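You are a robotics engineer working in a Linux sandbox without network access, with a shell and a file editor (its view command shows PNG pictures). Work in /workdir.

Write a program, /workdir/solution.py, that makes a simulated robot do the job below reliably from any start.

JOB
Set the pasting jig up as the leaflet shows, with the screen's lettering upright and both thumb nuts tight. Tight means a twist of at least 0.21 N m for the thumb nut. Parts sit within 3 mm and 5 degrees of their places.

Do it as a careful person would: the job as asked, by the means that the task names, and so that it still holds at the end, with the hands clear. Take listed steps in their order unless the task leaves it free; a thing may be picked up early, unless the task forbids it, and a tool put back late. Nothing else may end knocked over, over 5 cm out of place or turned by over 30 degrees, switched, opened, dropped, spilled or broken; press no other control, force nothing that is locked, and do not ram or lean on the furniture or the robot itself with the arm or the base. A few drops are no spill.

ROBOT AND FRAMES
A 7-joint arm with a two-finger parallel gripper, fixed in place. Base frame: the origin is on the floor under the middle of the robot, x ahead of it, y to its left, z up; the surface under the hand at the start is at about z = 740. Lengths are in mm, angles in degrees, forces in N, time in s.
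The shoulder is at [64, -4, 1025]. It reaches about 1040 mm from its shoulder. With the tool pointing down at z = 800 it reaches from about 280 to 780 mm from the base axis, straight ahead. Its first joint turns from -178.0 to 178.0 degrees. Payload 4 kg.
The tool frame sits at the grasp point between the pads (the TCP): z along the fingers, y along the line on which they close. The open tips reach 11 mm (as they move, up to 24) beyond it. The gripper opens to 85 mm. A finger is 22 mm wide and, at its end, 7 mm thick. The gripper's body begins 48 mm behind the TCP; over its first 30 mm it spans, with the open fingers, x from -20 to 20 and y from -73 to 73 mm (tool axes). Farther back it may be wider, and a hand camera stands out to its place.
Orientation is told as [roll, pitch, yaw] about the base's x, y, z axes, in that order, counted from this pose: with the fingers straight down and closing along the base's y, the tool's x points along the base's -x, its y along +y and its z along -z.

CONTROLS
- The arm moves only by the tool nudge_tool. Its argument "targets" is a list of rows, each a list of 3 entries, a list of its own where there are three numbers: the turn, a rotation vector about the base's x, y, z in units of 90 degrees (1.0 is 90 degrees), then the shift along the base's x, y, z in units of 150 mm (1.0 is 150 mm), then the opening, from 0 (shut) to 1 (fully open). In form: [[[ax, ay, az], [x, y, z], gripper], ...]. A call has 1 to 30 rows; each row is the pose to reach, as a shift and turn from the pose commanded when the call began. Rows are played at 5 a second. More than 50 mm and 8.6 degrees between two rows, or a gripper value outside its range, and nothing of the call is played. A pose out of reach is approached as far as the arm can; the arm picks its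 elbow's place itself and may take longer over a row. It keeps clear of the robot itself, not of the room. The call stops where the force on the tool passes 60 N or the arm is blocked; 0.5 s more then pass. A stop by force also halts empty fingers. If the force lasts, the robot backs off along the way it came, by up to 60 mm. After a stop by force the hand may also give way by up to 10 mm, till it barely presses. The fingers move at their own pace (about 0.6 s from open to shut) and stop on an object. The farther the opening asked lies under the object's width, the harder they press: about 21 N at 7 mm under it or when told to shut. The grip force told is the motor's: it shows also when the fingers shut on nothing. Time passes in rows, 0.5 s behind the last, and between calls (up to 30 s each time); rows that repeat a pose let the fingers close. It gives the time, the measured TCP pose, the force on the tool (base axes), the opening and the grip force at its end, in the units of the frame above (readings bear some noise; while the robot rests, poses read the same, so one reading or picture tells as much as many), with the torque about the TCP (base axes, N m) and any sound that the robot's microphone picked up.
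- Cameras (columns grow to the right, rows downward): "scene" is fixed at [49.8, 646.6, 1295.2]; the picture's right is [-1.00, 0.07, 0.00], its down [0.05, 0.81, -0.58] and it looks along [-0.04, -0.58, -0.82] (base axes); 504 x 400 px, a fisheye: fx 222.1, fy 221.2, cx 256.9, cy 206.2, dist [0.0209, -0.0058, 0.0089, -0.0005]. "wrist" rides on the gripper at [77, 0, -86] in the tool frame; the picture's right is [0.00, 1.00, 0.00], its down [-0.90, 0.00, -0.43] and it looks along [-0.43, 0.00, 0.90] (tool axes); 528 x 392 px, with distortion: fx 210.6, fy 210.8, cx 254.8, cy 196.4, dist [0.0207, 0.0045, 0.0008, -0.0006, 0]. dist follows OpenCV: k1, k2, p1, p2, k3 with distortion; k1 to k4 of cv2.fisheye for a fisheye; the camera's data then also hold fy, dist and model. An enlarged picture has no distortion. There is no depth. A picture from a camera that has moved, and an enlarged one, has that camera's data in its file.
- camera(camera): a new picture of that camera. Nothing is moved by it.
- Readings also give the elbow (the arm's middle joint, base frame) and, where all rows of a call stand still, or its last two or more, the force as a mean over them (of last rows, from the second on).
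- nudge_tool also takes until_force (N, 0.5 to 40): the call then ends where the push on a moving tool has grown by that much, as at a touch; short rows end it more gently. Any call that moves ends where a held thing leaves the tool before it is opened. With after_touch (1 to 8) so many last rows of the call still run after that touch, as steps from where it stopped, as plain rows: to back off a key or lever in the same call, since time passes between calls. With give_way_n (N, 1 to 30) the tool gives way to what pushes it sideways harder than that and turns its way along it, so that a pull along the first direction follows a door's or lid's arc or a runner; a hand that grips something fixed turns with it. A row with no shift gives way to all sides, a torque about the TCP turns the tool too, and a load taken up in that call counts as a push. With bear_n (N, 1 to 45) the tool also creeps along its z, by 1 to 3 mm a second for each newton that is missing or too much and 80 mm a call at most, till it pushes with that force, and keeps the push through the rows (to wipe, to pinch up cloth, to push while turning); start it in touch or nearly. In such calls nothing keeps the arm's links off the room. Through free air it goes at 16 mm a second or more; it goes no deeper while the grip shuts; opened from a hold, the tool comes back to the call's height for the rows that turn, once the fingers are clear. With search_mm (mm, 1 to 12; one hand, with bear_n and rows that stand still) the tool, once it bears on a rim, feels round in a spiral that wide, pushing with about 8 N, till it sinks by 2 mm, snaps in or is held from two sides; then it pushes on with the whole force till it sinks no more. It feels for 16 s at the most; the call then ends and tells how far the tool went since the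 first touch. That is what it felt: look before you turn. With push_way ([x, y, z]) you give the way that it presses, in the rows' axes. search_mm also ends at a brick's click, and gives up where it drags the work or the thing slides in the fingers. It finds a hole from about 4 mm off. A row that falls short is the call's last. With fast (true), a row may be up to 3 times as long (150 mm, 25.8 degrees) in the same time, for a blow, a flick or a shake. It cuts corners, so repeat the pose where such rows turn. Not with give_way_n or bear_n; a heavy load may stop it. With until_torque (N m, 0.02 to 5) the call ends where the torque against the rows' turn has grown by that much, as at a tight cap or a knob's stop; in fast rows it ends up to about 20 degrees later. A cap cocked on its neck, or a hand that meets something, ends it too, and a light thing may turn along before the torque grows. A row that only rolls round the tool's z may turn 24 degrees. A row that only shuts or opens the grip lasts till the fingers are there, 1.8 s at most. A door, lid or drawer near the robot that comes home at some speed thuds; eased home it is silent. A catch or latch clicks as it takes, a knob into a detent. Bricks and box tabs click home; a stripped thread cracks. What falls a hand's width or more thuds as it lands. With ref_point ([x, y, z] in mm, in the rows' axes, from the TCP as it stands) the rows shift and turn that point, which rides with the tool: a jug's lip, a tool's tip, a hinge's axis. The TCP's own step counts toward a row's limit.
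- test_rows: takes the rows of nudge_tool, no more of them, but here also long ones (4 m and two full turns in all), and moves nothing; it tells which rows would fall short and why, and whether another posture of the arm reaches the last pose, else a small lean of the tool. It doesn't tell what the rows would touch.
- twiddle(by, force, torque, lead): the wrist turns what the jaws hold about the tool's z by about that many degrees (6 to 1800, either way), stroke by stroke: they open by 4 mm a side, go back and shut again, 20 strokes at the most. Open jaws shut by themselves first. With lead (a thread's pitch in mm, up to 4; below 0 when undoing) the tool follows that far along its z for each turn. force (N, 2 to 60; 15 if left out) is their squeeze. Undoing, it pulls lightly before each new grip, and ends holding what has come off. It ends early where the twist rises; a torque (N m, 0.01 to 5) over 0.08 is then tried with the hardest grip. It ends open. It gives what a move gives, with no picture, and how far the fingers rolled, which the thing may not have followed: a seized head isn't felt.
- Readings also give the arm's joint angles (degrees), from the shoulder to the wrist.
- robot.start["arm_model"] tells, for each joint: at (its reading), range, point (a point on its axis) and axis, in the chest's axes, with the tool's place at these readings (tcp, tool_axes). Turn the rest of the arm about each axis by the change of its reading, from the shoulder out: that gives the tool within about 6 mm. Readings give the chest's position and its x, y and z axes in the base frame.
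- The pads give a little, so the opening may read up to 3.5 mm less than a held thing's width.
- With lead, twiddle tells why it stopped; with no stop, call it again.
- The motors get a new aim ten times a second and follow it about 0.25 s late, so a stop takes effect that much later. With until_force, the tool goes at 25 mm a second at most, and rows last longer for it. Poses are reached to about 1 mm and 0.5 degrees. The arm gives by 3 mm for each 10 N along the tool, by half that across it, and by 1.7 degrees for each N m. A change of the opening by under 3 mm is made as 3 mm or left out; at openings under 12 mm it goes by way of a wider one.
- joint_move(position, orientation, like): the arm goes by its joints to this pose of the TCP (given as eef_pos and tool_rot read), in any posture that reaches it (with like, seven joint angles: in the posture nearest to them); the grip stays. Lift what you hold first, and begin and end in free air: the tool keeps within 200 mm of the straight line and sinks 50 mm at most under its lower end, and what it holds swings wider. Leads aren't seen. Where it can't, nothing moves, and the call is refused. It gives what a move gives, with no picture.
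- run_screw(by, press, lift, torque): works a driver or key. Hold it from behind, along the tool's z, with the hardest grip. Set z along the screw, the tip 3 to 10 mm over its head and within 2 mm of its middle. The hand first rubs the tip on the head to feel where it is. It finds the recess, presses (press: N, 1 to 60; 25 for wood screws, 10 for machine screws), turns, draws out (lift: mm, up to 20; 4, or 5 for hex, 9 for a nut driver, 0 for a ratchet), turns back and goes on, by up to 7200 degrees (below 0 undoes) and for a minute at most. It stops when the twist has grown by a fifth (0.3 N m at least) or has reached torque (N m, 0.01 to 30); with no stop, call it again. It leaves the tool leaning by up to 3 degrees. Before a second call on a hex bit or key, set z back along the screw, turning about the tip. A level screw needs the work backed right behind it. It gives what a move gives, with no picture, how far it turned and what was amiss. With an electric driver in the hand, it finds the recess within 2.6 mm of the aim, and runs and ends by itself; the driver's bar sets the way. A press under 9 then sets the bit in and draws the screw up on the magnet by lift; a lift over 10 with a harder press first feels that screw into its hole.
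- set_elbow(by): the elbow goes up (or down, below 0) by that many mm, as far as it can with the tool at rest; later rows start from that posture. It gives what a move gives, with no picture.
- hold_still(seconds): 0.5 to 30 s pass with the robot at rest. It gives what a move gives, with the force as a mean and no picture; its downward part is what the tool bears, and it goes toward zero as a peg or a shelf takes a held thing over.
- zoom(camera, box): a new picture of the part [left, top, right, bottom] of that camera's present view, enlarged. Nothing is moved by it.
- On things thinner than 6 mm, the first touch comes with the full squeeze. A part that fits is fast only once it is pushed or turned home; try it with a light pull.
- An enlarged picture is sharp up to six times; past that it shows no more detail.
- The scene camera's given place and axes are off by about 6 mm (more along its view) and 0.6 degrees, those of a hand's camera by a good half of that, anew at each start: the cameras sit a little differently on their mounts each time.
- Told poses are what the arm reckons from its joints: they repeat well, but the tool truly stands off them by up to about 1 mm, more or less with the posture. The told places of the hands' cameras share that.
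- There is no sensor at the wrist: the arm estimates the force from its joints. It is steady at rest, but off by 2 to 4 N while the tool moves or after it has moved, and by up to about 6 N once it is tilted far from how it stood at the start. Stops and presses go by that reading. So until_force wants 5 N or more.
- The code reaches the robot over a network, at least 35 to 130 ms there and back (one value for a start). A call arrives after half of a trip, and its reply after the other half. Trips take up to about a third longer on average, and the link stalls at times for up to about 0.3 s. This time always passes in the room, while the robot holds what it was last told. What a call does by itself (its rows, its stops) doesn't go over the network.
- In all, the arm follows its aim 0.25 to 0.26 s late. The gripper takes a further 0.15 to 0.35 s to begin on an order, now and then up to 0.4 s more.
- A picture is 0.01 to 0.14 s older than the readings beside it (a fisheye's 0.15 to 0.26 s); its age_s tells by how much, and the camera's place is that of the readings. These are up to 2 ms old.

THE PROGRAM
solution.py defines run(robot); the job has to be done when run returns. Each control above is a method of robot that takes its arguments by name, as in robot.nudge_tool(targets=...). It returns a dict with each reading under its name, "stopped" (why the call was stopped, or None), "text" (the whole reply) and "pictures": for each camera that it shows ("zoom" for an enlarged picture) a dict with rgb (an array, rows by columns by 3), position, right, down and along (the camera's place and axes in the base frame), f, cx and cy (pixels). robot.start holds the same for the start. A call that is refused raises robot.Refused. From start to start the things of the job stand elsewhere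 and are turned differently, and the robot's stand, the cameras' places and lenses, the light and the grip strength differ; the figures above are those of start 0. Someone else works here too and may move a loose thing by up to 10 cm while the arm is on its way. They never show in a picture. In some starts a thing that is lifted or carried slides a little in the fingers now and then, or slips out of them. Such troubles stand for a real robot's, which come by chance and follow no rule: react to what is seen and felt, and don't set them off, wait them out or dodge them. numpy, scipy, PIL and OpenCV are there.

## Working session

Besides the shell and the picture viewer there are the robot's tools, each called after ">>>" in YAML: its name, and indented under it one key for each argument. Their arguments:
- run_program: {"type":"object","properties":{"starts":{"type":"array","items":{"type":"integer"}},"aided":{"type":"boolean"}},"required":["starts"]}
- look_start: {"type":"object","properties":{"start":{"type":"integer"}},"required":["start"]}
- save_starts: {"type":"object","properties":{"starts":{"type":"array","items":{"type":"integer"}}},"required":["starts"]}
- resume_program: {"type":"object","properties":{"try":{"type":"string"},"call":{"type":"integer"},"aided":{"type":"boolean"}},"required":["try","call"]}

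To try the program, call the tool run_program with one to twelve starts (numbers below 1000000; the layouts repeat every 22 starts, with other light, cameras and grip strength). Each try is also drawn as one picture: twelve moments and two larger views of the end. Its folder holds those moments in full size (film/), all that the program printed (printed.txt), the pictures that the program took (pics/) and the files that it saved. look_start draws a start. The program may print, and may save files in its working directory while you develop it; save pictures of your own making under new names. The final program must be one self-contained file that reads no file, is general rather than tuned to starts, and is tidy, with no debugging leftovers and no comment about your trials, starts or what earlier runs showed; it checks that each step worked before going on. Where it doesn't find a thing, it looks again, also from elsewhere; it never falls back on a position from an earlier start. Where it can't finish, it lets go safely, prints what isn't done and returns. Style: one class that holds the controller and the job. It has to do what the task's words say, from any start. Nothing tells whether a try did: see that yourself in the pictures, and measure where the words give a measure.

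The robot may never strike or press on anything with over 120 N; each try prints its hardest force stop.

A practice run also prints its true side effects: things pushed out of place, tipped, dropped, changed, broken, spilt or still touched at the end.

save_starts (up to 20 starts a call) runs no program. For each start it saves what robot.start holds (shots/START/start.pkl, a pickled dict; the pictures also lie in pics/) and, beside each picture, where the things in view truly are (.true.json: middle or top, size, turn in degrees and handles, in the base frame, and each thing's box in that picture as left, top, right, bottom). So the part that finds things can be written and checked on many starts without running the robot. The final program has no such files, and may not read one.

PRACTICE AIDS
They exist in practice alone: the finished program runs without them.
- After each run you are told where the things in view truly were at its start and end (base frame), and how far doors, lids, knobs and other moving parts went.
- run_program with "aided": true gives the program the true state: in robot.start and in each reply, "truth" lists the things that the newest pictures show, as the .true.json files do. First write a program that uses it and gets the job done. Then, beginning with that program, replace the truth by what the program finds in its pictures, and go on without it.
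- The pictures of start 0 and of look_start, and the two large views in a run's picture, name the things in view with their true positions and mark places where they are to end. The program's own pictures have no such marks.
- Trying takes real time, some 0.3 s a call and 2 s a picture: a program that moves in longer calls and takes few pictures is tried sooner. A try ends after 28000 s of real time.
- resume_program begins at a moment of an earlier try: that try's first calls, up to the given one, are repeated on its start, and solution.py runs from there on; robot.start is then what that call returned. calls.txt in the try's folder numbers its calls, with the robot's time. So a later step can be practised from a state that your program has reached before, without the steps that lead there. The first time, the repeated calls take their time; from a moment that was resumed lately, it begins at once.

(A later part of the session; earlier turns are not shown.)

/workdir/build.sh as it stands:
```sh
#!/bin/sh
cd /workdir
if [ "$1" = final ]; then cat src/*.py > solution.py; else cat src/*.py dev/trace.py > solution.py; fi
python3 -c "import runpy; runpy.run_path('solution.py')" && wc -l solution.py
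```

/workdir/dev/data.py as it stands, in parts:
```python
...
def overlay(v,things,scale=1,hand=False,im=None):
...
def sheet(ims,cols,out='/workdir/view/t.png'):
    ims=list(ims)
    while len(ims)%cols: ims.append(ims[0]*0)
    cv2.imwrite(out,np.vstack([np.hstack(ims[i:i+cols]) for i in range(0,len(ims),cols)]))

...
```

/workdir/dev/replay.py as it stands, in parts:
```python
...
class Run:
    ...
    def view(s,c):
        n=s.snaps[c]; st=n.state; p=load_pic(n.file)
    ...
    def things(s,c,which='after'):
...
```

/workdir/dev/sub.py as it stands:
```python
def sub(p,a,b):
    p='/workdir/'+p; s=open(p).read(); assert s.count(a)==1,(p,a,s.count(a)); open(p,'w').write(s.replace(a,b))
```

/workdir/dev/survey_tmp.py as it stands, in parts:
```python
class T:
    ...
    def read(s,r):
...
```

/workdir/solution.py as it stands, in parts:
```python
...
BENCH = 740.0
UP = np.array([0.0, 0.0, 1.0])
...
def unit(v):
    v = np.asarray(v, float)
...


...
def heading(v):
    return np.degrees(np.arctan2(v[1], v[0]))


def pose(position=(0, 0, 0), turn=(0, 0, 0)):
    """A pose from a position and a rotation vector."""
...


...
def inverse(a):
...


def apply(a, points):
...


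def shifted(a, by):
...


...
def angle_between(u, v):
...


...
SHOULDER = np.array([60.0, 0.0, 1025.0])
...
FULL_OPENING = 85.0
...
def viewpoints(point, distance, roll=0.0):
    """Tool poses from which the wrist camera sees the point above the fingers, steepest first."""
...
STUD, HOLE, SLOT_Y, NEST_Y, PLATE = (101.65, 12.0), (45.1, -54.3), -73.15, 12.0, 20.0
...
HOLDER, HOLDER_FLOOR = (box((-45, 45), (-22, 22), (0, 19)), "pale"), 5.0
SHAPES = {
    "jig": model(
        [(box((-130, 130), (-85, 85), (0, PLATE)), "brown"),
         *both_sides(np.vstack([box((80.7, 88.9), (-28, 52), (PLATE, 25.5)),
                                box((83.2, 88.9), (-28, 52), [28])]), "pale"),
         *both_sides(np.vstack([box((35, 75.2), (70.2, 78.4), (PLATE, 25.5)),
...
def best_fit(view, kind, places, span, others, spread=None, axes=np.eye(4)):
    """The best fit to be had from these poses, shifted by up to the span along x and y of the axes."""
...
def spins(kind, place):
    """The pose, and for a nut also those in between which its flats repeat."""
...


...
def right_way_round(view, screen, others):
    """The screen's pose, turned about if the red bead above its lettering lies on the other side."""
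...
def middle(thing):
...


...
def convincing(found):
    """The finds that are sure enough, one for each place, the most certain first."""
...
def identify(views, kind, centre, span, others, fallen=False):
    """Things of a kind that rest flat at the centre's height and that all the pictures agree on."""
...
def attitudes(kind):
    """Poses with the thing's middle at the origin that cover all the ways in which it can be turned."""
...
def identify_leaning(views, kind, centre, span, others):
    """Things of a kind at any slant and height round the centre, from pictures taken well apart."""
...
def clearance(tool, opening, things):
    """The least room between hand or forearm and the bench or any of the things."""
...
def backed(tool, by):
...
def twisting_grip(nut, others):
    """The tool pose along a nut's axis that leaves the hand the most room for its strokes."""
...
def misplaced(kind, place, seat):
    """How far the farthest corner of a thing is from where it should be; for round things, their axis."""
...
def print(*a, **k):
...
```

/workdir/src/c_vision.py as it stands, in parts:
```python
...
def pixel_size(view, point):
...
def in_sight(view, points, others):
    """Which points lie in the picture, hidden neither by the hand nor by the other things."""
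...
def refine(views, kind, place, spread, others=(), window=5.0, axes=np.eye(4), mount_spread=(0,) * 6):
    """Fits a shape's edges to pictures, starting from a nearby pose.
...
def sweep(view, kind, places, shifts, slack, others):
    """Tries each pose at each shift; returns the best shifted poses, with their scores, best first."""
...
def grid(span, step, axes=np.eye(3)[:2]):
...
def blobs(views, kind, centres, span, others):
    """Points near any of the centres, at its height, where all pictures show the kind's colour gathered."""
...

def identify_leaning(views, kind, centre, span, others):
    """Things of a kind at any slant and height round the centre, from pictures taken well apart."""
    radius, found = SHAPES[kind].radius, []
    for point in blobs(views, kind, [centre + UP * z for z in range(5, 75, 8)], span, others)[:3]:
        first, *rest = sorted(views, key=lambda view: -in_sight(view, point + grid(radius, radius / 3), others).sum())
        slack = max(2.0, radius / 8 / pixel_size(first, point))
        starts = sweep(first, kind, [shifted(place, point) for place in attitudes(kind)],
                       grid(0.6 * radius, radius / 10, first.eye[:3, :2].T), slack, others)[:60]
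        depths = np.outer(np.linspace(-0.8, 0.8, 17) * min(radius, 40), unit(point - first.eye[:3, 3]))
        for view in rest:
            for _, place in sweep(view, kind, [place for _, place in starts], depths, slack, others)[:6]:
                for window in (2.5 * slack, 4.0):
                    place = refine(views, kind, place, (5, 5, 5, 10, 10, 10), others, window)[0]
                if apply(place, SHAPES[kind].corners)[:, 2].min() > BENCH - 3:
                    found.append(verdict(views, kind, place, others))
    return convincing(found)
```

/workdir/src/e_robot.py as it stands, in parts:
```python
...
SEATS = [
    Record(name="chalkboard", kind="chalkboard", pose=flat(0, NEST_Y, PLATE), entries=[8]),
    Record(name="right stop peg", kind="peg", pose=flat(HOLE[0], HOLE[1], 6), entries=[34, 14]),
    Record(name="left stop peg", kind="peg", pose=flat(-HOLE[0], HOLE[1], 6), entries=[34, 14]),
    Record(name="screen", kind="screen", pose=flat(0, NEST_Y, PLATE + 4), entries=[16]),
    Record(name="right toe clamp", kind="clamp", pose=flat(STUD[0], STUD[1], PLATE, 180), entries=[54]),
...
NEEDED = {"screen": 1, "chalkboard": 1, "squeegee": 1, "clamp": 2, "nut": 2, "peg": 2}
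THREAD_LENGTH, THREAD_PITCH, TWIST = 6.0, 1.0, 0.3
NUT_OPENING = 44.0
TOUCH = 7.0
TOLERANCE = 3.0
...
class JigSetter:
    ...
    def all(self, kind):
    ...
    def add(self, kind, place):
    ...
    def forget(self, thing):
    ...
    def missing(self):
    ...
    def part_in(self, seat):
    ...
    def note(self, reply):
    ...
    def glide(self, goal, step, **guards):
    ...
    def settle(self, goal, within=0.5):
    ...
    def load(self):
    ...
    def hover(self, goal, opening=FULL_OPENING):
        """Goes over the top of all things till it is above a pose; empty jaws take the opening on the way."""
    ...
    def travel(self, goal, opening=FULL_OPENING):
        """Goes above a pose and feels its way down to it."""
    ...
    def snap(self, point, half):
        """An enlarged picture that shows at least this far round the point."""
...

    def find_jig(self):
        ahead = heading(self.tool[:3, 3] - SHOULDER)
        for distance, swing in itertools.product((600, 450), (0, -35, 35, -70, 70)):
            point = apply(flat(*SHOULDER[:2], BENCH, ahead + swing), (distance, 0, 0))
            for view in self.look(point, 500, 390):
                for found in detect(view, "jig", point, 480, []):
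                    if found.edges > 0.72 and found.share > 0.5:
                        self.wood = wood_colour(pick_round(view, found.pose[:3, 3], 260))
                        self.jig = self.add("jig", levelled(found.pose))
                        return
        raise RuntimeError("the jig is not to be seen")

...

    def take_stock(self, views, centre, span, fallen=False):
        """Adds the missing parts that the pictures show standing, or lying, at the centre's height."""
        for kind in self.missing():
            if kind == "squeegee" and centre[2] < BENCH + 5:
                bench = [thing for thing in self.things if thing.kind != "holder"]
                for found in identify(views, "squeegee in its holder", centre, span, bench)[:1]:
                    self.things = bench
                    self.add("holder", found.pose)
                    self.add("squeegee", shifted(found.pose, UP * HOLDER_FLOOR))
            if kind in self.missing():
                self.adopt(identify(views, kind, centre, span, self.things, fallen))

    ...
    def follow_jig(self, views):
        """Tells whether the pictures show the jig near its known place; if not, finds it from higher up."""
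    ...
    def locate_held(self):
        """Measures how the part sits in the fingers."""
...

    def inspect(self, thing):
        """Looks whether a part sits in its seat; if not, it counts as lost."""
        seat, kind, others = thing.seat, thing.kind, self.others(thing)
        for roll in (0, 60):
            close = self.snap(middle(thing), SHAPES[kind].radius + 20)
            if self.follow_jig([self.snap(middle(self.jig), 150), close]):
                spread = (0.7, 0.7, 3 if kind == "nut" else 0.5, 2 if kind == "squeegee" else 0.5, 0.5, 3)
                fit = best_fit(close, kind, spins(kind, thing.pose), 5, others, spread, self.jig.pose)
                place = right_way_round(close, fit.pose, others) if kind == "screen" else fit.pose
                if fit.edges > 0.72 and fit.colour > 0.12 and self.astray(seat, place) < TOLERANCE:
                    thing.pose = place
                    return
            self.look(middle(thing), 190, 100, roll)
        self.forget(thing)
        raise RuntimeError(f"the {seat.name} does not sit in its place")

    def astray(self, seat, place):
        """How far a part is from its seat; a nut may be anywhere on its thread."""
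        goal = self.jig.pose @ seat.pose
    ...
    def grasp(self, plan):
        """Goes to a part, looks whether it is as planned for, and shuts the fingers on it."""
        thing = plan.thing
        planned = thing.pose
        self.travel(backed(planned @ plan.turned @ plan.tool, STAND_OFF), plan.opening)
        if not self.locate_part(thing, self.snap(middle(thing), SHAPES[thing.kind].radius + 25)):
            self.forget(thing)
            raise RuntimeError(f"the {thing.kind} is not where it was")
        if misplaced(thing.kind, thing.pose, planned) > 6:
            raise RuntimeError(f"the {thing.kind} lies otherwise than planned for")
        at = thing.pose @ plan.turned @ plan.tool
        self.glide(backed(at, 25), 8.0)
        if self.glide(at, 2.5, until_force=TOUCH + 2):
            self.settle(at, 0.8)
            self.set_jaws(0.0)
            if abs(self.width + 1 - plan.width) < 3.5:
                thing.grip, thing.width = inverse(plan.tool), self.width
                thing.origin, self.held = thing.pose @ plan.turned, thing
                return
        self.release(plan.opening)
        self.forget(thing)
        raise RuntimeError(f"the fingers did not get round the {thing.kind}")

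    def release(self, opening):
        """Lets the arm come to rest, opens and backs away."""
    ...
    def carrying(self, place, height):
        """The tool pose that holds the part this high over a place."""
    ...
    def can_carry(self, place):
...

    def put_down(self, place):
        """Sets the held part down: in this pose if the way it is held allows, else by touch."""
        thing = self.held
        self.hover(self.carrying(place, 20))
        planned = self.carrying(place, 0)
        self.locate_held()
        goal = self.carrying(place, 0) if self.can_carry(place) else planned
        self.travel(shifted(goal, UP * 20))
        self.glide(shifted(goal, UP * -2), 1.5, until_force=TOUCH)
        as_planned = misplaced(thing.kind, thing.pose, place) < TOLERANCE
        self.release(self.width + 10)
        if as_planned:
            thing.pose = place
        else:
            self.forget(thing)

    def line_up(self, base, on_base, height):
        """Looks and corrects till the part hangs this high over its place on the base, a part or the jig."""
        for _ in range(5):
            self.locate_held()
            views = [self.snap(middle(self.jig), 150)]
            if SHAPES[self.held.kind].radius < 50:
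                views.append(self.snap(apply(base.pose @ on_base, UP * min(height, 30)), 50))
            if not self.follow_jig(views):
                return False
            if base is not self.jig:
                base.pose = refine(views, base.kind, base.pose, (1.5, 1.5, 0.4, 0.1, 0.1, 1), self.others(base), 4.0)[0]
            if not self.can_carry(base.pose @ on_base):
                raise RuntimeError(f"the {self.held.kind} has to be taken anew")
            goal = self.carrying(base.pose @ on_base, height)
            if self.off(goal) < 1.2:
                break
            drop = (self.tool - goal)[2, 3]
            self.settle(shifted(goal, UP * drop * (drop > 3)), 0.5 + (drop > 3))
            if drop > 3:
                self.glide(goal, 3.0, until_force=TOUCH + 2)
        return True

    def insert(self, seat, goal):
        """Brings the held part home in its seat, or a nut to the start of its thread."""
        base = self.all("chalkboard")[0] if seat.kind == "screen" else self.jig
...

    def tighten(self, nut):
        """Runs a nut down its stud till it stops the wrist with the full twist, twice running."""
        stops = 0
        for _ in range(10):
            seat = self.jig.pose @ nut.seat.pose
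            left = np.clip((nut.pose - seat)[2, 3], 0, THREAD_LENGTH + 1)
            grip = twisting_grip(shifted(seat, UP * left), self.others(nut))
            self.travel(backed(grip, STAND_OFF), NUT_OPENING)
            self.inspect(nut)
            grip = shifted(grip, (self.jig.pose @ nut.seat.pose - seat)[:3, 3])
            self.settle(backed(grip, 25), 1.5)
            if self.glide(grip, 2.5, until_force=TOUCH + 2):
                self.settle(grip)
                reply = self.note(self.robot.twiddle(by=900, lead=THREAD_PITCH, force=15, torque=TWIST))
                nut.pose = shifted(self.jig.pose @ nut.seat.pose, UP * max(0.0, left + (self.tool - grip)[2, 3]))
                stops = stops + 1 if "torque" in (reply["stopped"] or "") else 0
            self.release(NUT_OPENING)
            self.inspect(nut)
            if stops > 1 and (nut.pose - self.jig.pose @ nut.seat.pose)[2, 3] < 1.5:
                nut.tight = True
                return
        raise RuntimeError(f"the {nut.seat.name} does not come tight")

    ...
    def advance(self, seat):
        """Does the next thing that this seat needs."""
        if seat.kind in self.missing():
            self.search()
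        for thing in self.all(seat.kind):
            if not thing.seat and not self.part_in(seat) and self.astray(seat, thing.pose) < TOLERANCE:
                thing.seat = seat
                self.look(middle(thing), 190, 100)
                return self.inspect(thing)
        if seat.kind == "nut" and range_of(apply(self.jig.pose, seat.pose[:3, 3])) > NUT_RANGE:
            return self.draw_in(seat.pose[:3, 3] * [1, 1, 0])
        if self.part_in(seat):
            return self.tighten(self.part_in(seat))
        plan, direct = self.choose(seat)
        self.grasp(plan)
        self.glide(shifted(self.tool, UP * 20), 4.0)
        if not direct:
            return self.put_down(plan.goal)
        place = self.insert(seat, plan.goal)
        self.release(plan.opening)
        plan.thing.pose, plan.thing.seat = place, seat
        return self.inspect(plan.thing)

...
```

```bash
cd /workdir && export OMP_NUM_THREADS=1 && cat > /tmp/e.py <<'EOF'
exec(open('/workdir/dev/sub.py').read())
p='src/e_robot.py'
s=open('/workdir/'+p).read()
def swap(name,nxt,new):
    global s
    i=s.index('    def %s('%name); j=s.index('    def %s('%nxt) if not nxt.startswith('#') else s.index('    '+nxt,i)
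    s=s[:i]+new+s[j:]
swap('look','find_jig','''    def face(self, point, distance, roll=0.0):
        """Takes the camera to this distance from the point; tells whether there is such a place."""
        for tool in viewpoints(point, distance, roll):
            if clearance(tool, FULL_OPENING, self.others(self.held)) > 25:
                self.hover(tool)
                return True
        return False

    def look(self, point, distance, half, roll=0.0, aside=0.0):
        """A list with one picture from over the point or beside it, or with none if the hand can't go there."""
        across = np.cross(UP, unit((point - SHOULDER) * [1, 1, 0]))
        return [self.snap(point, half)] if self.face(point + aside * across, distance, roll) else []

''')
swap('take_stock','search','''    def take_stock(self, views, centre, span, fallen=False, leaning=False):
        """Adds the missing parts that the pictures show round the centre."""
        for kind in self.missing():
            if kind == "squeegee":
                rest = [thing for thing in self.things if thing.kind != "holder"]
                for found in identify(views, "squeegee in its holder", centre, span, rest)[:1]:
                    self.things = rest
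                    self.add("holder", found.pose)
                    self.add("squeegee", shifted(found.pose, UP * HOLDER_FLOOR))
            wanted = NEEDED[kind] - len(self.all(kind))
            finds = identify(views, kind, centre, span, self.things, fallen) if wanted else []
            if leaning and sum(found.edges > 0.9 for found in finds) < wanted:
                finds += identify(views, kind, apply(self.jig.pose, UP * (PLATE + 3)), 150, self.things, True)
                finds += identify_leaning(views, kind, centre, span, self.things)
            for found in convincing(finds)[:wanted]:
                self.add(kind, found.pose)

    def search_near(self, point):
        """Looks from three sides for missing parts near a point, however they have come to lie."""
        point = np.array([*point[:2], BENCH])
        views = [view for aside in (130, 0, -130) for view in self.look(point, 270, 170, aside / 4, aside)]
        if views:
            self.take_stock(views, point, 190, fallen=True, leaning=True)

''')
swap('inspect','astray','''    def inspect(self, thing):
        """Looks whether a part sits in its seat, if need be from another side; if not, it counts as lost."""
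        seat, kind, others = thing.seat, thing.kind, self.others(thing)
        spread = (0.7, 0.7, 3 if kind == "nut" else 0.5, 2 if kind == "squeegee" else 0.5, 0.5, 3)
        for roll in (None, 0, 60):
            if roll is not None:
                self.face(middle(thing), 190, roll)
            close = self.snap(middle(thing), SHAPES[kind].radius + 20)
            if self.follow_jig([self.snap(middle(self.jig), 150), close]):
                fit = best_fit(close, kind, spins(kind, thing.pose), 5, others, spread, self.jig.pose)
                place = right_way_round(close, fit.pose, others) if kind == "screen" else fit.pose
                if fit.edges > 0.72 and fit.colour > 0.12 and self.astray(seat, place) < TOLERANCE:
                    thing.pose = place
                    return
        self.forget(thing)
        raise RuntimeError(f"the {seat.name} does not sit in its place")

''')
swap('put_down','line_up','''    def put_down(self, place):
        """Sets the held part down: in this pose if the way it is held allows, else by touch."""
        thing = self.held
        planned = place @ thing.planned_tool
        self.hover(planned)
        self.locate_held()
        goal = self.carrying(place, 0) if self.can_carry(place) else planned
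        self.travel(shifted(goal, UP * 20))
        self.glide(shifted(goal, UP * -2), 1.5, until_force=TOUCH)
        as_planned = misplaced(thing.kind, thing.pose, place) < TOLERANCE
        self.release(self.width + 10)
        if as_planned:
            thing.pose = place
        else:
            self.forget(thing)

''')
swap('tighten','# ----','''    def tighten(self, nut):
        """Runs a nut down its stud till it stops the wrist with the full twist, twice running."""
        stops = 0
        for _ in range(10):
            seat = self.jig.pose @ nut.seat.pose
            left = np.clip((nut.pose - seat)[2, 3], 0, THREAD_LENGTH + 1)
            if stops > 1 and left < 1.5:
                nut.tight = True
                return
            grip = twisting_grip(shifted(seat, UP * left), self.others(nut))
            self.travel(backed(grip, 25), NUT_OPENING)
            if self.glide(grip, 2.5, until_force=TOUCH + 2):
                self.settle(grip)
                reply = self.note(self.robot.twiddle(by=900, lead=THREAD_PITCH, force=15, torque=TWIST))
                nut.pose = shifted(seat, UP * max(0.0, left + (self.tool - grip)[2, 3]))
                stops = stops + 1 if "torque" in (reply["stopped"] or "") else 0
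            self.release(NUT_OPENING)
            self.inspect(nut)
        raise RuntimeError(f"the {nut.seat.name} does not come tight")

''')
open('/workdir/'+p,'w').write(s)
sub(p,'''                thing.grip, thing.width = inverse(plan.tool), self.width
''','''                thing.planned_tool, thing.grip, thing.width = plan.tool, inverse(plan.tool), self.width
''')
sub(p,'''                self.look(middle(thing), 190, 100)
                return self.inspect(thing)''','''                self.face(middle(thing), 190)
                return self.inspect(thing)''')
sub(p,'''                self.look(middle(thing), 190, 100)
                self.inspect(thing)''','''                self.face(middle(thing), 190)
                self.inspect(thing)''')
sub(p,'''            self.settle(shifted(goal, UP * drop * (drop > 3)), 0.5 + (drop > 3))
            if drop > 3:
                self.glide(goal, 3.0, until_force=TOUCH + 2)
''','''            if drop > 3:
                self.settle(shifted(goal, UP * drop), 1.5)
                self.glide(goal, 3.0, until_force=TOUCH + 2)
            else:
                self.settle(goal)
''')
EOF
python3 /tmp/e.py; ./build.sh; python3 -m pyflakes solution.py 2>/dev/null | head; cat > dev/t20.py <<'EOF'
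exec(open('/workdir/dev/replay.py').read())
r=Run('021_start19'); cs=[c for c,n in r.snaps.items() if 343<c<360]; print([(c,r.snaps[c].who) for c in cs])
vs=[r.view(c) for c in cs[:2]]; print([v.eye[:3,3] for v in vs])
oth=[t for t in r.things(cs[0],'state')]
t0=time.time()
for f in identify_leaning(vs,'squeegee',np.array([529,146,BENCH]),170,oth): print(f.edges,f.colour,middle(f),angle_between(f.pose[:3,2],UP),heading(f.pose[:3,0]))
print(time.time()-t0,{k:len(attitudes(k)) for k in ('peg','nut','clamp','squeegee','screen','chalkboard')})
EOF
python3 dev/t20.py
```

```text
1581 solution.py
[(345, 'look'), (347, 'look'), (349, 'look'), (351, 'look'), (353, 'look'), (355, 'look'), (357, 'look'), (359, 'look')]
[array([ 554.56,  125.93, 1039.83]), array([ 545.02,  164.9 , 1039.82])]
6.954735517501831 {'peg': 145, 'nut': 438, 'clamp': 4416, 'squeegee': 2184, 'screen': 4416, 'chalkboard': 2184}
```

```bash
cd /workdir && export OMP_NUM_THREADS=1 && cat > dev/t20.py <<'EOF'
exec(open('/workdir/dev/replay.py').read())
r=Run('021_start19'); vs=[r.view(c) for c in (345,347,339,343)]
oth=[t for t in r.things(345,'state')]; print([t.kind for t in oth])
_v=verdict
def verdict(*a):
    f=_v(*a); print('   ',round(f.edges,2),round(f.colour,2),round(f.share,2),middle(f),angle_between(f.pose[:3,2],UP),heading(f.pose[:3,0])); return f
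for sel in ((0,1),(0,3)):
    v=[vs[i] for i in sel]
    print(blobs(v,'squeegee',[np.array([529,146,BENCH+z]) for z in range(5,75,8)],170,oth))
    identify_leaning(v,'squeegee',np.array([529,146,BENCH]),170,oth)
sheet([overlay(v,[]) for v in vs[:2]],2)
EOF
python3 dev/t20.py
```

```text
['jig', 'leaflet', 'screen', 'chalkboard', 'holder', 'clamp', 'clamp', 'nut', 'nut', 'peg', 'peg']
[array([523.39, 140.39, 761.  ])]
    0.69 0.74 0.96 [521.78 141.24 779.84] 113.06098253839451 75.4438567428017
    0.63 0.74 1.0 [521.97 137.64 782.8 ] 131.63471474072736 81.88758946094414
    0.6 0.81 0.99 [524.11 153.95 792.34] 137.5906911476188 -85.75724542078368
[array([529.  , 140.39, 801.  ])]
    0.67 0.86 0.97 [523.97 140.84 781.28] 67.21854493566701 84.48193585186394
    0.67 0.87 0.95 [524.33 151.53 784.5 ] 120.73212482906888 -86.35245677170414
    0.55 0.87 0.95 [524.2  150.33 781.55] 116.58679613996968 -85.58418727892779
    0.75 0.71 0.93 [523.95 143.58 781.21] 73.49425199536519 82.18514920772381
    0.51 0.84 1.0 [524.74 144.85 789.03] 176.20788764162359 91.90876036754491
```

View /workdir/view/t.png

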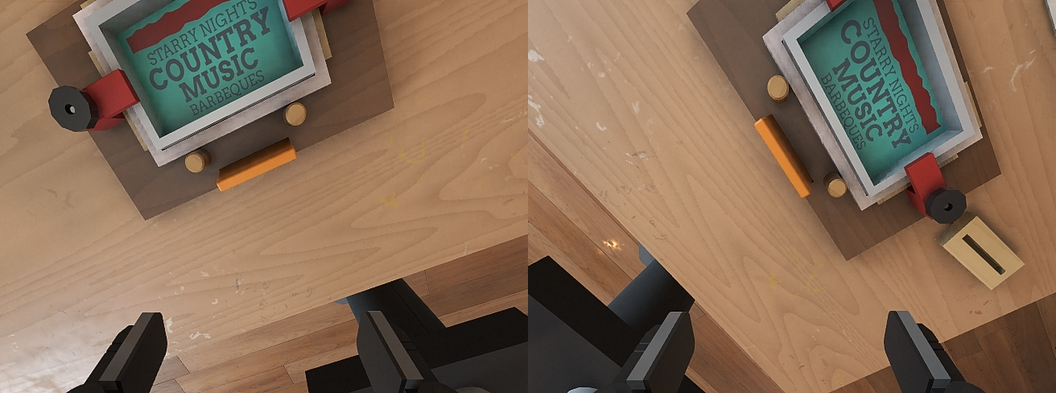

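```bash
cd /workdir && export OMP_NUM_THREADS=1 && cat > /tmp/e.py <<'EOF'
exec(open('/workdir/dev/sub.py').read())
s=open('/workdir/src/c_vision.py').read()
i=s.index('def identify_leaning(')
s=s[:i]+'''def identify_leaning(views, kind, centre, span, others, likely):
    """Things of a kind at any slant round the centre or near the likely poses, from pictures taken well apart."""
    radius, found = SHAPES[kind].radius, []
    slack = max(2.0, radius / 8 / pixel_size(views[0], centre))
    starts = [place @ pose(turn=tilt) for place in likely for tilt in grid(8, 8)]
    for point in blobs(views, kind, [centre + UP * z for z in range(5, 75, 8)], span, others)[:3]:
        first, *rest = sorted(views, key=lambda view: -in_sight(view, point + grid(radius, radius / 3), others).sum())
        best = sweep(first, kind, [shifted(place, point) for place in attitudes(kind)],
                     grid(0.6 * radius, radius / 10, first.eye[:3, :2].T), slack, others)[:80]
        depths = np.outer(np.linspace(-0.8, 0.8, 17) * min(radius, 40), unit(point - first.eye[:3, 3]))
        for view in rest:
            starts += [place for _, place in sweep(view, kind, [place for _, place in best], depths, slack, others)[:6]]
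    for place in starts:
        for window in (2.5 * slack, 4.0):
            place = refine(views, kind, place, (5, 5, 5, 10, 10, 10), others, window)[0]
        if apply(place, SHAPES[kind].corners)[:, 2].min() > BENCH - 3:
            found.append(verdict(views, kind, place, others))
    return convincing(found)
'''
open('/workdir/src/c_vision.py','w').write(s)
sub('src/e_robot.py','''                finds += identify_leaning(views, kind, centre, span, self.things)
''','''                empty = [self.jig.pose @ seat.pose for seat in SEATS if seat.kind == kind and not self.part_in(seat)]
                finds += identify_leaning(views, kind, centre, span, self.things, empty)
''')
EOF
python3 /tmp/e.py; ./build.sh; sed -i "s/,170,oth)\$/,170,oth,[oth[0].pose@flat(0,SLOT_Y,6)])/" dev/t20.py; python3 dev/t20.py | sort -r | head -8
```

```text
1584 solution.py
[array([529.  , 140.39, 801.  ])]
[array([523.39, 140.39, 761.  ])]
['jig', 'leaflet', 'screen', 'chalkboard', 'holder', 'clamp', 'clamp', 'nut', 'nut', 'peg', 'peg']
    0.97 0.64 1.0 [520.53 143.56 767.63] 8.193509606203222 -89.21220893884683
    0.95 0.54 0.72 [529.53 145.22 773.78] 8.96927659185318 -89.58219572867618
    0.95 0.54 0.72 [529.5  145.2  773.72] 8.955976686064638 -89.61269963064936
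    0.74 0.78 0.93 [524.79 154.14 783.56] 74.26243583837544 -84.95252956919815
    0.74 0.49 1.0 [519.73 143.23 770.12] 11.529502948538978 -88.94449673170763
```

>>> run_program:
  starts: [202,203,204,206,208,210]
  aided: true

```text
start 202: the program ran to its end; ended at 754 s after 425 calls; force stops 0; side effects: none; picture: runs/023_start202/film.png
truly, at the start (base frame, mm): pasting jig middle [455.0, 505.0, 777.0], turned 0.0 degrees; small chalkboard middle [341.0, 332.0, 750.0], turned -1.0 degrees; framed screen middle [679.0, 320.0, 754.0], turned 13.0 degrees; toe clamp middle [148.0, 452.0, 761.0], turned -137.0 degrees; stop peg middle [254.0, 443.0, 765.0], turned -156.0 degrees; toe clamp middle [207.0, 336.0, 761.0], turned 148.0 degrees; stop peg middle [112.0, 545.0, 765.0], turned -128.0 degrees; orange squeegee middle [679.0, 478.0, 773.0], turned -1.0 degrees; thumb nut middle [524.0, 390.0, 748.0], turned -166.0 degrees; thumb nut middle [745.0, 614.0, 748.0], turned 164.0 degrees
truly, at the end (base frame, mm): pasting jig middle [455.0, 505.0, 777.0], turned 0.0 degrees; small chalkboard middle [456.0, 517.0, 770.0], turned 0.0 degrees; framed screen middle [456.0, 518.0, 778.0], turned 0.0 degrees; toe clamp middle [543.0, 517.0, 781.0], turned 180.0 degrees; stop peg middle [500.0, 451.0, 771.0], turned -154.0 degrees; toe clamp middle [473.0, 233.0, 751.0], turned -22.0 degrees; stop peg middle [410.0, 451.0, 771.0], turned -126.0 degrees; orange squeegee middle [679.0, 478.0, 773.0], turned -1.0 degrees; thumb nut middle [524.0, 390.0, 748.0], turned -166.0 degrees; leaflet middle [461.0, 758.0, 873.0], turned -7.0 degrees; squeegee holder middle [679.0, 478.0, 749.0], turned -1.0 degrees
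the clamp slipped out of the fingers; the arm did not get to where it was sent; the arm did not get to where it was sent; the arm did not get to where it was sent; the arm did not get to where it was sent; the arm did not get to where it was sent; the arm did not get to where it was sent; the arm did not get to where it was sent; the arm did not get to where it was sent; the arm did not get to where it was sent; not done: the left toe clamp; not done: the right thumb nut; not done: the left thumb nut; not done: the squeegee
real 696 cpu 101 BAD (228.7, 1, 'squeegee') (175.1, 180, 'left toe clamp')

start 203: the program ran to its end; ended at 931 s after 412 calls; force stops 0; side effects: none; picture: runs/023_start203/film.png
truly, at the start (base frame, mm): pasting jig middle [355.0, 605.0, 777.0], turned 0.0 degrees; small chalkboard middle [234.0, 421.0, 750.0], turned 2.0 degrees; framed screen middle [423.0, 415.0, 754.0], turned -22.0 degrees; toe clamp middle [23.0, 692.0, 761.0], turned 78.0 degrees; stop peg middle [145.0, 524.0, 765.0], turned 107.0 degrees; toe clamp middle [97.0, 437.0, 761.0], turned -135.0 degrees; stop peg middle [107.0, 590.0, 765.0], turned -28.0 degrees; orange squeegee middle [606.0, 614.0, 773.0], turned 20.0 degrees; thumb nut middle [606.0, 398.0, 748.0], turned -79.0 degrees; thumb nut middle [567.0, 518.0, 748.0], turned -8.0 degrees
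truly, at the end (base frame, mm): pasting jig middle [345.0, 588.0, 777.0], turned -7.0 degrees; small chalkboard middle [347.0, 601.0, 770.0], turned -7.0 degrees; framed screen middle [347.0, 601.0, 778.0], turned -7.0 degrees; toe clamp middle [261.0, 612.0, 781.0], turned -7.0 degrees; stop peg middle [383.0, 529.0, 771.0], turned 102.0 degrees; toe clamp middle [433.0, 589.0, 781.0], turned 173.0 degrees; stop peg middle [293.0, 540.0, 771.0], turned -42.0 degrees; orange squeegee middle [336.0, 517.0, 774.0], turned 173.0 degrees; thumb nut middle [447.0, 588.0, 810.0], turned -68.0 degrees; thumb nut middle [246.0, 613.0, 810.0], turned -42.0 degrees; squeegee holder middle [606.0, 614.0, 749.0], turned 20.0 degrees; leaflet middle [278.0, 888.0, 873.0], turned 4.0 degrees
the chalkboard is not where it was
real 1027 cpu 64 GOOD (1.8, 0, 'left toe clamp') (1.6, 2, 'squeegee')

start 204: the program ran to its end; ended at 1068 s after 510 calls; force stops 0; side effects: none; picture: runs/023_start204/film.png
truly, at the start (base frame, mm): pasting jig middle [405.0, 605.0, 777.0], turned 0.0 degrees; small chalkboard middle [290.0, 431.0, 750.0], turned -2.0 degrees; framed screen middle [590.0, 429.0, 754.0], turned 92.0 degrees; toe clamp middle [71.0, 567.0, 761.0], turned -91.0 degrees; stop peg middle [151.0, 593.0, 765.0], turned -46.0 degrees; toe clamp middle [221.0, 561.0, 761.0], turned -44.0 degrees; stop peg middle [234.0, 631.0, 765.0], turned -134.0 degrees; orange squeegee middle [649.0, 685.0, 773.0], turned 0.0 degrees; thumb nut middle [689.0, 564.0, 748.0], turned 16.0 degrees; thumb nut middle [443.0, 419.0, 748.0], turned -162.0 degrees
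truly, at the end (base frame, mm): pasting jig middle [376.0, 569.0, 777.0], turned -13.0 degrees; small chalkboard middle [379.0, 581.0, 770.0], turned -13.0 degrees; framed screen middle [380.0, 581.0, 778.0], turned -13.0 degrees; toe clamp middle [464.0, 560.0, 781.0], turned 166.0 degrees; stop peg middle [320.0, 526.0, 771.0], turned -59.0 degrees; toe clamp middle [294.0, 601.0, 781.0], turned -13.0 degrees; stop peg middle [408.0, 505.0, 771.0], turned -136.0 degrees; orange squeegee middle [360.0, 499.0, 774.0], turned -13.0 degrees; thumb nut middle [280.0, 603.0, 810.0], turned -11.0 degrees; thumb nut middle [478.0, 558.0, 810.0], turned -77.0 degrees; leaflet middle [388.0, 849.0, 873.0], turned 6.0 degrees; squeegee holder middle [650.0, 685.0, 749.0], turned -1.0 degrees
the squeegee does not sit in its place; the squeegee does not sit in its place
real 1281 cpu 80 GOOD (1.4, 2, 'squeegee') (1.4, 2, 'squeegee')

start 206: the program ran to its end; ended at 951 s after 444 calls; force stops 0; side effects: none; picture: runs/023_start206/film.png
truly, at the start (base frame, mm): pasting jig middle [305.0, 605.0, 777.0], turned 0.0 degrees; small chalkboard middle [119.0, 410.0, 750.0], turned -175.0 degrees; framed screen middle [387.0, 411.0, 754.0], turned -138.0 degrees; toe clamp middle [-7.0, 658.0, 761.0], turned -90.0 degrees; stop peg middle [114.0, 567.0, 765.0], turned 8.0 degrees; toe clamp middle [71.0, 676.0, 761.0], turned -14.0 degrees; stop peg middle [138.0, 661.0, 765.0], turned -18.0 degrees; orange squeegee middle [516.0, 593.0, 773.0], turned 14.0 degrees; thumb nut middle [562.0, 410.0, 748.0], turned 87.0 degrees; thumb nut middle [525.0, 514.0, 748.0], turned -174.0 degrees
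truly, at the end (base frame, mm): pasting jig middle [305.0, 601.0, 777.0], turned -2.0 degrees; small chalkboard middle [305.0, 613.0, 770.0], turned 178.0 degrees; framed screen middle [306.0, 614.0, 778.0], turned -2.0 degrees; toe clamp middle [392.0, 609.0, 781.0], turned 179.0 degrees; stop peg middle [348.0, 545.0, 771.0], turned 11.0 degrees; toe clamp middle [218.0, 616.0, 781.0], turned -2.0 degrees; stop peg middle [258.0, 548.0, 771.0], turned -22.0 degrees; orange squeegee middle [302.0, 528.0, 774.0], turned 178.0 degrees; thumb nut middle [407.0, 610.0, 810.0], turned 76.0 degrees; thumb nut middle [204.0, 616.0, 810.0], turned -141.0 degrees; squeegee holder middle [516.0, 592.0, 749.0], turned 14.0 degrees; leaflet middle [321.0, 888.0, 873.0], turned 5.0 degrees
the fingers did not get round the screen
real 1083 cpu 56 GOOD (1.2, 0, 'screen') (1.1, 1, 'right toe clamp')

start 208: the program ran to its end; ended at 1644 s after 580 calls; force stops 0; side effects: none; picture: runs/023_start208/film.png
truly, at the start (base frame, mm): pasting jig middle [355.0, 555.0, 777.0], turned 0.0 degrees; small chalkboard middle [220.0, 368.0, 750.0], turned 8.0 degrees; framed screen middle [448.0, 373.0, 754.0], turned -157.0 degrees; toe clamp middle [13.0, 704.0, 761.0], turned 1.0 degrees; stop peg middle [194.0, 603.0, 765.0], turned 142.0 degrees; toe clamp middle [86.0, 570.0, 761.0], turned 76.0 degrees; orange squeegee middle [555.0, 517.0, 773.0], turned 0.0 degrees; thumb nut middle [589.0, 426.0, 748.0], turned -42.0 degrees; squeegee holder middle [555.0, 517.0, 749.0], turned 0.0 degrees
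truly, at the end (base frame, mm): pasting jig middle [355.0, 555.0, 777.0], turned 0.0 degrees; small chalkboard middle [355.0, 567.0, 770.0], turned 0.0 degrees; framed screen middle [354.0, 568.0, 778.0], turned 0.0 degrees; toe clamp middle [269.0, 566.0, 781.0], turned 0.0 degrees; stop peg middle [400.0, 501.0, 771.0], turned 147.0 degrees; toe clamp middle [442.0, 567.0, 781.0], turned -179.0 degrees; stop peg middle [310.0, 501.0, 771.0], turned 142.0 degrees; orange squeegee middle [555.0, 517.0, 773.0], turned 0.0 degrees; thumb nut middle [457.0, 567.0, 810.0], turned -29.0 degrees; squeegee holder middle [555.0, 517.0, 749.0], turned 0.0 degrees; leaflet middle [415.0, 820.0, 873.0], turned -10.0 degrees
the clamp is not where it was; the nut slipped out of the fingers; the nut is not where it was; the nut is not where it was; no nut is to be seen; the nut is not where it was; the nut is not where it was; the nut is not where it was; the nut is not where it was; no nut is to be seen; the nut is not where it was; the nut is not where it was; the nut is not where it was; not done: the left thumb nut; not done: the squeegee
real 3583 cpu 2223 BAD (203.7, 0, 'left thumb nut') (0.1, 1, 'right toe clamp')

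start 210: the program ran to its end; ended at 859 s after 377 calls; force stops 0; side effects: none; picture: runs/023_start210/film.png
truly, at the start (base frame, mm): pasting jig middle [455.0, -405.0, 777.0], turned -90.0 degrees; small chalkboard middle [273.0, -314.0, 750.0], turned -94.0 degrees; framed screen middle [267.0, -606.0, 754.0], turned 112.0 degrees; toe clamp middle [408.0, -93.0, 761.0], turned -33.0 degrees; stop peg middle [523.0, -235.0, 765.0], turned 40.0 degrees; toe clamp middle [292.0, -135.0, 761.0], turned 85.0 degrees; stop peg middle [566.0, -231.0, 765.0], turned 56.0 degrees; orange squeegee middle [544.0, -658.0, 773.0], turned -72.0 degrees; thumb nut middle [571.0, -458.0, 748.0], turned 70.0 degrees; thumb nut middle [551.0, -572.0, 748.0], turned 124.0 degrees
truly, at the end (base frame, mm): pasting jig middle [455.0, -405.0, 777.0], turned -90.0 degrees; small chalkboard middle [468.0, -405.0, 770.0], turned -90.0 degrees; framed screen middle [468.0, -405.0, 778.0], turned -90.0 degrees; toe clamp middle [468.0, -318.0, 781.0], turned -90.0 degrees; stop peg middle [401.0, -360.0, 771.0], turned 92.0 degrees; toe clamp middle [468.0, -493.0, 781.0], turned 90.0 degrees; stop peg middle [401.0, -450.0, 771.0], turned 126.0 degrees; orange squeegee middle [382.0, -405.0, 774.0], turned -90.0 degrees; thumb nut middle [467.0, -506.0, 810.0], turned -15.0 degrees; thumb nut middle [467.0, -303.0, 810.0], turned 91.0 degrees; leaflet middle [739.0, -358.0, 873.0], turned -79.0 degrees; squeegee holder middle [544.0, -658.0, 749.0], turned -72.0 degrees

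real 970 cpu 56 GOOD (1.3, 0, 'right toe clamp') (1.0, 0, 'chalkboard')
```

```bash
cd /workdir; sed -n '/PLAN left toe clamp/,$p' runs/023_start202/trace.txt | head -24 | cut -c1-330; echo; sed -n '/PLAN left thumb nut/,$p' runs/023_start208/trace.txt | head -30 | cut -c1-260; grep -h "^.\{10\} cal\|found" runs/023*/trace.txt | cut -c1-200
```

```text
[158  234] PLAN left toe clamp direct cost 2 w 22 tilt 0 roll 84/-60
[163  242]   part clamp True [ 0.95 -0.39 -0.23  0.09  0.19  0.01] 1.00/0.93/1.00 1.00/0.95/1.00
[166  247]  grasped 22.0 30.9
[168  250]    ~ stopped in row 4: the held thing left the tool; the commanded pose is now the measured one F [-1.1, -0.5, -2.0] w 0.0
[168  250]    failed insert 
>>> the clamp slipped out of the fingers
[175  257] near [206. 338. 824.] [('clamp', [166.0, 298.0, 751.0], 90)] missing []
[175  257] search [('clamp', [166.0, 298.0, 751.0], 90)] missing []
[175  257] PLAN left toe clamp STAGED cost 90 w 53 tilt 25 roll 81/-93
[179  280]   part clamp True [ 1.46  0.   -0.65 -0.07 -0.22 -0.01] 0.96/0.77/1.00 0.96/0.77/1.00
[184  288]  grasped 52.4 30.5
[189  298]   held [-1.26 -0.6   0.04  0.04  0.51 -0.34] 0.94/0.93/0.76 0.94/0.93/0.76
[191  301]    ~ out of reach, approached as far as the arm can: row 6 (row 6: the arm would meet the robot's body; short by 5.0 mm and 0.0 degrees) F [0.1, 0.2, 1.6] w 52.4
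[192  302]    ~ out of reach, approached as far as the arm can: row 3 (row 3: the arm would meet the robot's body; short by 4.0 mm and 0.0 degrees) F [0.2, 0.0, 1.6] w 52.4
[195  306]  put down
[202  317] near [340. 333. 826.] [('clamp', [407.0, 320.0, 751.0], 90)] missing []
[202  317] search [('clamp', [407.0, 320.0, 751.0], 90)] missing []
[202  317] PLAN left toe clamp STAGED cost 83 w 53 tilt 20 roll -9/-94
[205  327]   part clamp True [-0.92 -0.67 -0.76 -0.09  0.03  0.1 ] 1.00/0.43/1.00 1.00/0.43/1.00
[208  332]  grasped 52.4 30.7
[212  341]   held [-1.14 -0.32 -0.44  0.31  0.33 -0.35] 0.93/0.92/0.77 0.94/0.92/0.77
[214  344]    ~ out of reach, approached as far as the arm can: row 1 (row 1: the arm would meet the robot's body; short by 4.0 mm and 0.0 degrees) F [0.4, -0.2, -0.2] w 52.4
[215  345]    ~ out of reach, approached as far as the arm can: row 3 (row 3: the arm would meet the robot's body; short by 4.0 mm and 0.0 degrees) F [0.6, -0.2, -0.3] w 52.4
[218  349]  put down

[271  589] PLAN left thumb nut STAGED cost 51 w 28 tilt 20 roll 18/-56
[274  594]   part nut True [-0.05 -1.47 -0.32 -0.1   0.1  -3.06] 0.99/0.71/1.00 0.99/0.71/1.00
[277  599]  grasped 27.5 26.2
[281  608]   held [-0.43  1.96 -1.53  0.56  1.3   0.06] 0.43/0.47/0.88 0.98/0.55/0.89
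[282  609]    ~ heard: thud | stopped in row 2: the held thing left the tool; the commanded pose is now the measured one F [0.6, -0.7, 1.5] w 0.0
[282  609]    failed put_down 0.43/0.47/0.88 0.98/0.55/0.89
>>> the nut slipped out of the fingers
[283  613]    ~ heard: thud F [-1.2, -0.6, -0.4] w 85.1
[288  617] near [221. 368. 837.] [] missing ['nut']
[300  652] search [('nut', [787.0, 539.0, 754.0], 90)] missing []
[300  652] PLAN left thumb nut STAGED cost 88 w 16 tilt 50 roll -39/91
[303  689]   part nut False [0. 0. 0. 0. 0. 0.] 0.25/0.18/1.00 0.49/0.17/1.00
[303  689]    failed grasp 0.25/0.18/1.00 0.49/0.17/1.00
>>> the nut is not where it was
[310  699] near [787. 539. 754.] [] missing ['nut']
[322  728] search [('nut', [776.0, 489.0, 754.0], 90)] missing []
[322  728] PLAN left thumb nut STAGED cost 88 w 16 tilt 50 roll -54/91
[325  764]   part nut False [0. 0. 0. 0. 0. 0.] 0.41/0.13/1.00 0.70/0.97/0.17
[325  764]    failed grasp 0.41/0.13/1.00 0.70/0.97/0.17
>>> the nut is not where it was
[332  774] near [776. 489. 754.] [] missing ['nut']
[375  894] near [356. 554. 740.] [] missing ['nut']
[375  894] search [] missing ['nut']
[375  894]    failed choose 
>>> no nut is to be seen
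[381  930] near [776. 489. 754.] [] missing ['nut']
[393  964] search [('nut', [787.0, 538.0, 754.0], 90)] missing []
[393  964] PLAN left thumb nut STAGED cost 88 w 16 tilt 50 roll -39/91
[396 1000]   part nut False [0. 0. 0. 0. 0. 0.] 0.32/0.18/1.00 0.61/0.26/0.59
[396 1000]    failed grasp 0.32/0.18/1.00 0.61/0.26/0.59
[  2    4] found jig 0.37/0.40/1.00 0.92/0.81/1.00
[  4    7] found leaflet 0.40/0.75/0.84 1.00/0.78/0.82
[ 17   24] cal [ 1.58 -2.51 -2.59  0.    0.09 -0.33] [453.81 506.16 740.  ] 0.2 [229.  181.  142.5] [0.95, 0.88, 0.94, 0.9, 0.92, 0.96]
[  2    4] found jig 0.97/0.88/0.99 0.97/0.88/0.99
[  4    7] found leaflet 0.35/0.63/0.77 0.99/0.74/0.79
[ 17   25] cal [-0.99  0.95 -2.97  0.29  0.04  0.01] [353.68 604.22 740.04] 0.0 [203. 150. 114.] [0.94, 0.93, 0.9, 0.91, 0.87, 0.93]
[  2    3] found jig 0.33/0.38/1.00 0.93/0.80/1.00
[  4    7] found leaflet 0.25/0.78/0.75 1.00/0.80/0.82
[ 17   24] cal [-3.   -1.26  2.37 -0.05  0.03 -0.02] [405.85 605.17 739.97] -0.0 [200. 151. 112.] [0.89, 0.81, 0.94, 0.89, 0.91, 0.95]
[  2    4] found jig 1.00/0.94/1.00 0.99/0.94/1.00
[  4    7] found leaflet 0.33/0.58/0.82 0.89/0.84/0.75
[ 17   25] cal [-3.52  0.02  4.1   0.18 -0.03 -0.13] [306.16 603.93 739.91] -0.1 [178. 129.  94.] [0.92, 0.93, 0.95, 0.93, 0.95, 0.99]
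[  2    4] found jig 0.38/0.49/0.98 0.97/0.86/1.00
[  4    7] found leaflet 0.35/0.67/0.89 1.00/0.74/0.72
[ 17   25] cal [ 2.39  0.14 -3.79 -0.26 -0.2  -0.1 ] [356.38 553.88 739.99] -0.0 [189. 145. 108.] [0.93, 0.94, 0.93, 0.94, 0.89, 0.93]
[  2    4] found jig 0.39/0.42/1.00 0.93/0.91/1.00
[  4    8] found leaflet 0.44/0.58/0.88 1.00/0.76/0.79
[ 17   25] cal [ 1.68 -0.12  0.07 -0.28 -0.11  0.16] [ 454.8  -403.66  740.  ] -90.0 [176.  134.   99.5] [0.96, 0.9, 0.97, 0.92, 0.94, 0.96]
```

```bash
cd /workdir && export OMP_NUM_THREADS=1 && sed -n '/PLAN left toe clamp/,$p' runs/023_start202/trace.txt | sed -n 25,42p | cut -c1-330; python3 - <<'EOF'
import pickle,numpy as np
np.set_printoptions(precision=0,suppress=True,linewidth=200)
E=pickle.load(open('runs/023_start202/elbow.pkl','rb'))
for e in E:
    if 185<e[0]<194 or 208<e[0]<217 or 226<e[0]<240: print(np.array(e))
EOF
python3 dev/replay.py 023_start208 281 284r 286r 288r 023_start202 171 189
```

```text
[225  359] near [341. 333. 850.] [('clamp', [468.0, 230.0, 752.0], 90)] missing []
[225  359] search [('clamp', [468.0, 230.0, 752.0], 90)] missing []
[225  359] PLAN left toe clamp STAGED cost 82 w 53 tilt 15 roll 32/-96
[228  371]   part clamp True [-0.72 -1.14 -0.84 -0.11 -0.02  0.34] 0.98/0.59/1.00 0.98/0.59/1.00
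[232  378]  grasped 52.4 30.7
[235  387]    ~ out of reach, approached as far as the arm can: row 19 (row 19: the arm would meet the robot's body; short by 8.0 mm and 5.0 degrees) F [0.7, -1.5, 1.9] w 52.4
[237  388]    ~ out of reach, approached as far as the arm can: row 1 (row 1: the arm would meet the robot's body; short by 8.0 mm and 5.0 degrees) F [-0.7, 1.4, 0.9] w 52.4
[238  389]    ~ out of reach, approached as far as the arm can: row 1 (row 1: the arm would meet the robot's body; short by 9.0 mm and 5.0 degrees) F [-0.6, 1.4, 0.8] w 52.4
[238  389]    failed put_down 
>>> the arm did not get to where it was sent
[240  394]   held [-0.4  -0.6   2.76 -0.45  2.28 -0.65] 0.83/0.77/0.77 0.93/0.75/0.82
[247  407]  put down
[247  407] PLAN left toe clamp STAGED cost 84 w 53 tilt 15 roll 33/-96
[251  415]   part clamp True [ 0.29  0.49 -0.29 -0.05 -0.03 -0.07] 0.96/0.58/1.00 0.96/0.58/1.00
[254  421]  grasped 52.4 30.5
[257  429]    ~ out of reach, approached as far as the arm can: row 19 (row 19: the arm would meet the robot's body; short by 9.0 mm and 5.0 degrees) F [1.2, -2.0, 2.3] w 52.4
[259  431]    ~ out of reach, approached as far as the arm can: row 1 (row 1: the arm would meet the robot's body; short by 9.0 mm and 5.0 degrees) F [0.8, -2.0, 0.7] w 52.4
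[260  431]    ~ out of reach, approached as far as the arm can: row 1 (row 1: the arm would meet the robot's body; short by 9.0 mm and 5.0 degrees) F [-1.7, 0.8, 2.4] w 52.4
[ 186.    2.   78.  162. 1413.   35.  154. 1416.  145.  297.  856.   86.   23.  -17.  130.   48.   44.   38.]
[ 187.    5.    7.  251. 1359.   32.  254. 1360.  274.  323.  869.  103.   37.   10.  130.   74.   50. -111.]
[ 188.    2.  -25.  297. 1310.   47.  301. 1319.  326.  334.  874.  107.   47.   20.  129.   81.   51. -171.]
[ 190.    1.  -25.  297. 1311.   46.  300. 1319.  325.  332.  875.  107.   47.   20.  129.   81.   51. -172.]
[ 191.    2.  -48.  315. 1282.   47.  321. 1297.  326.  332.  850.  110.   52.   24.  128.   82.   46. -175.]
[ 192.    1.  -48.  315. 1283.   47.  320. 1298.  326.  332.  850.  110.   52.   24.  128.   82.   46. -175.]
[ 193.    1.  -48.  315. 1283.   47.  321. 1297.  326.  332.  850.  110.   52.   24.  128.   82.   46. -175.]
[ 209.    2.  347.  196. 1263.  323.  223. 1266.  425.  330.  786.   35.   56.  -10.   72.    4.   73.  -13.]
[ 210.    2.  327.  181. 1295.  304.  207. 1298.  424.  331.  856.   35.   50.  -10.   69.    4.   81.  -14.]
[ 211.    5.  -49.  309. 1289.   42.  316. 1303.  327.  334.  872.  110.   51.   24.  129.   82.   50. -173.]
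[ 213.    1.  -49.  314. 1283.   37.  322. 1295.  326.  333.  873.  110.   52.   22.  128.   81.   53. -176.]
[ 214.    1.  -50.  315. 1282.   37.  323. 1294.  326.  333.  872.  110.   52.   22.  128.   81.   53. -176.]
[ 215.    1.  -49.  314. 1282.   37.  322. 1294.  326.  333.  872.  110.   52.   22.  128.   81.   53. -176.]
[ 216.    1.  -49.  314. 1282.   37.  322. 1294.  326.  333.  872.  110.   52.   22.  128.   81.   53. -176.]
[ 227.    2.  341.  149. 1300.  312.  188. 1305.  479.  260.  810.   29.   49.  -14.   80.   20.   66.   18.]
[ 229.    1.  346.  151. 1294.  317.  190. 1299.  476.  253.  790.   29.   50.  -14.   82.   20.   63.   18.]
[ 230.    3.  355.  152. 1283.  326.  193. 1288.  476.  247.  765.   28.   52.  -13.   84.   21.   60.   18.]
[ 231.    1.  354.  153. 1284.  325.  193. 1289.  474.  248.  765.   28.   52.  -13.   84.   21.   60.   18.]
[ 232.    2.  354.  152. 1284.  325.  192. 1289.  474.  248.  766.   28.   52.  -13.   84.   21.   60.   18.]
[ 233.    2.  347.  147. 1295.  318.  187. 1300.  474.  248.  786.   28.   50.  -14.   84.   20.   62.   18.]
[ 234.    2.  323.  130. 1327.  293.  169. 1332.  474.  247.  856.   28.   44.  -15.   81.   19.   70.   21.]
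[ 235.    5.  -50.  324. 1270.   40.  332. 1283.  333.  330.  870.  110.   54.   22.  128.   82.   54. -173.]
[ 236.    1.  -49.  320. 1275.   40.  327. 1288.  332.  330.  875.  110.   53.   22.  128.   82.   54. -172.]
[ 237.    1.  -49.  320. 1275.   40.  328. 1288.  333.  330.  875.  110.   53.   22.  128.   82.   54. -173.]
[ 238.    1.  -49.  320. 1275.   40.  328. 1288.  333.  330.  875.  110.   53.   22.  128.   82.   54. -173.]
[ 239.    5.  367.   79. 1302.  294.  169. 1332.  474.  248.  855.   16.   49.  -38.   80.   34.   76.    8.]
```

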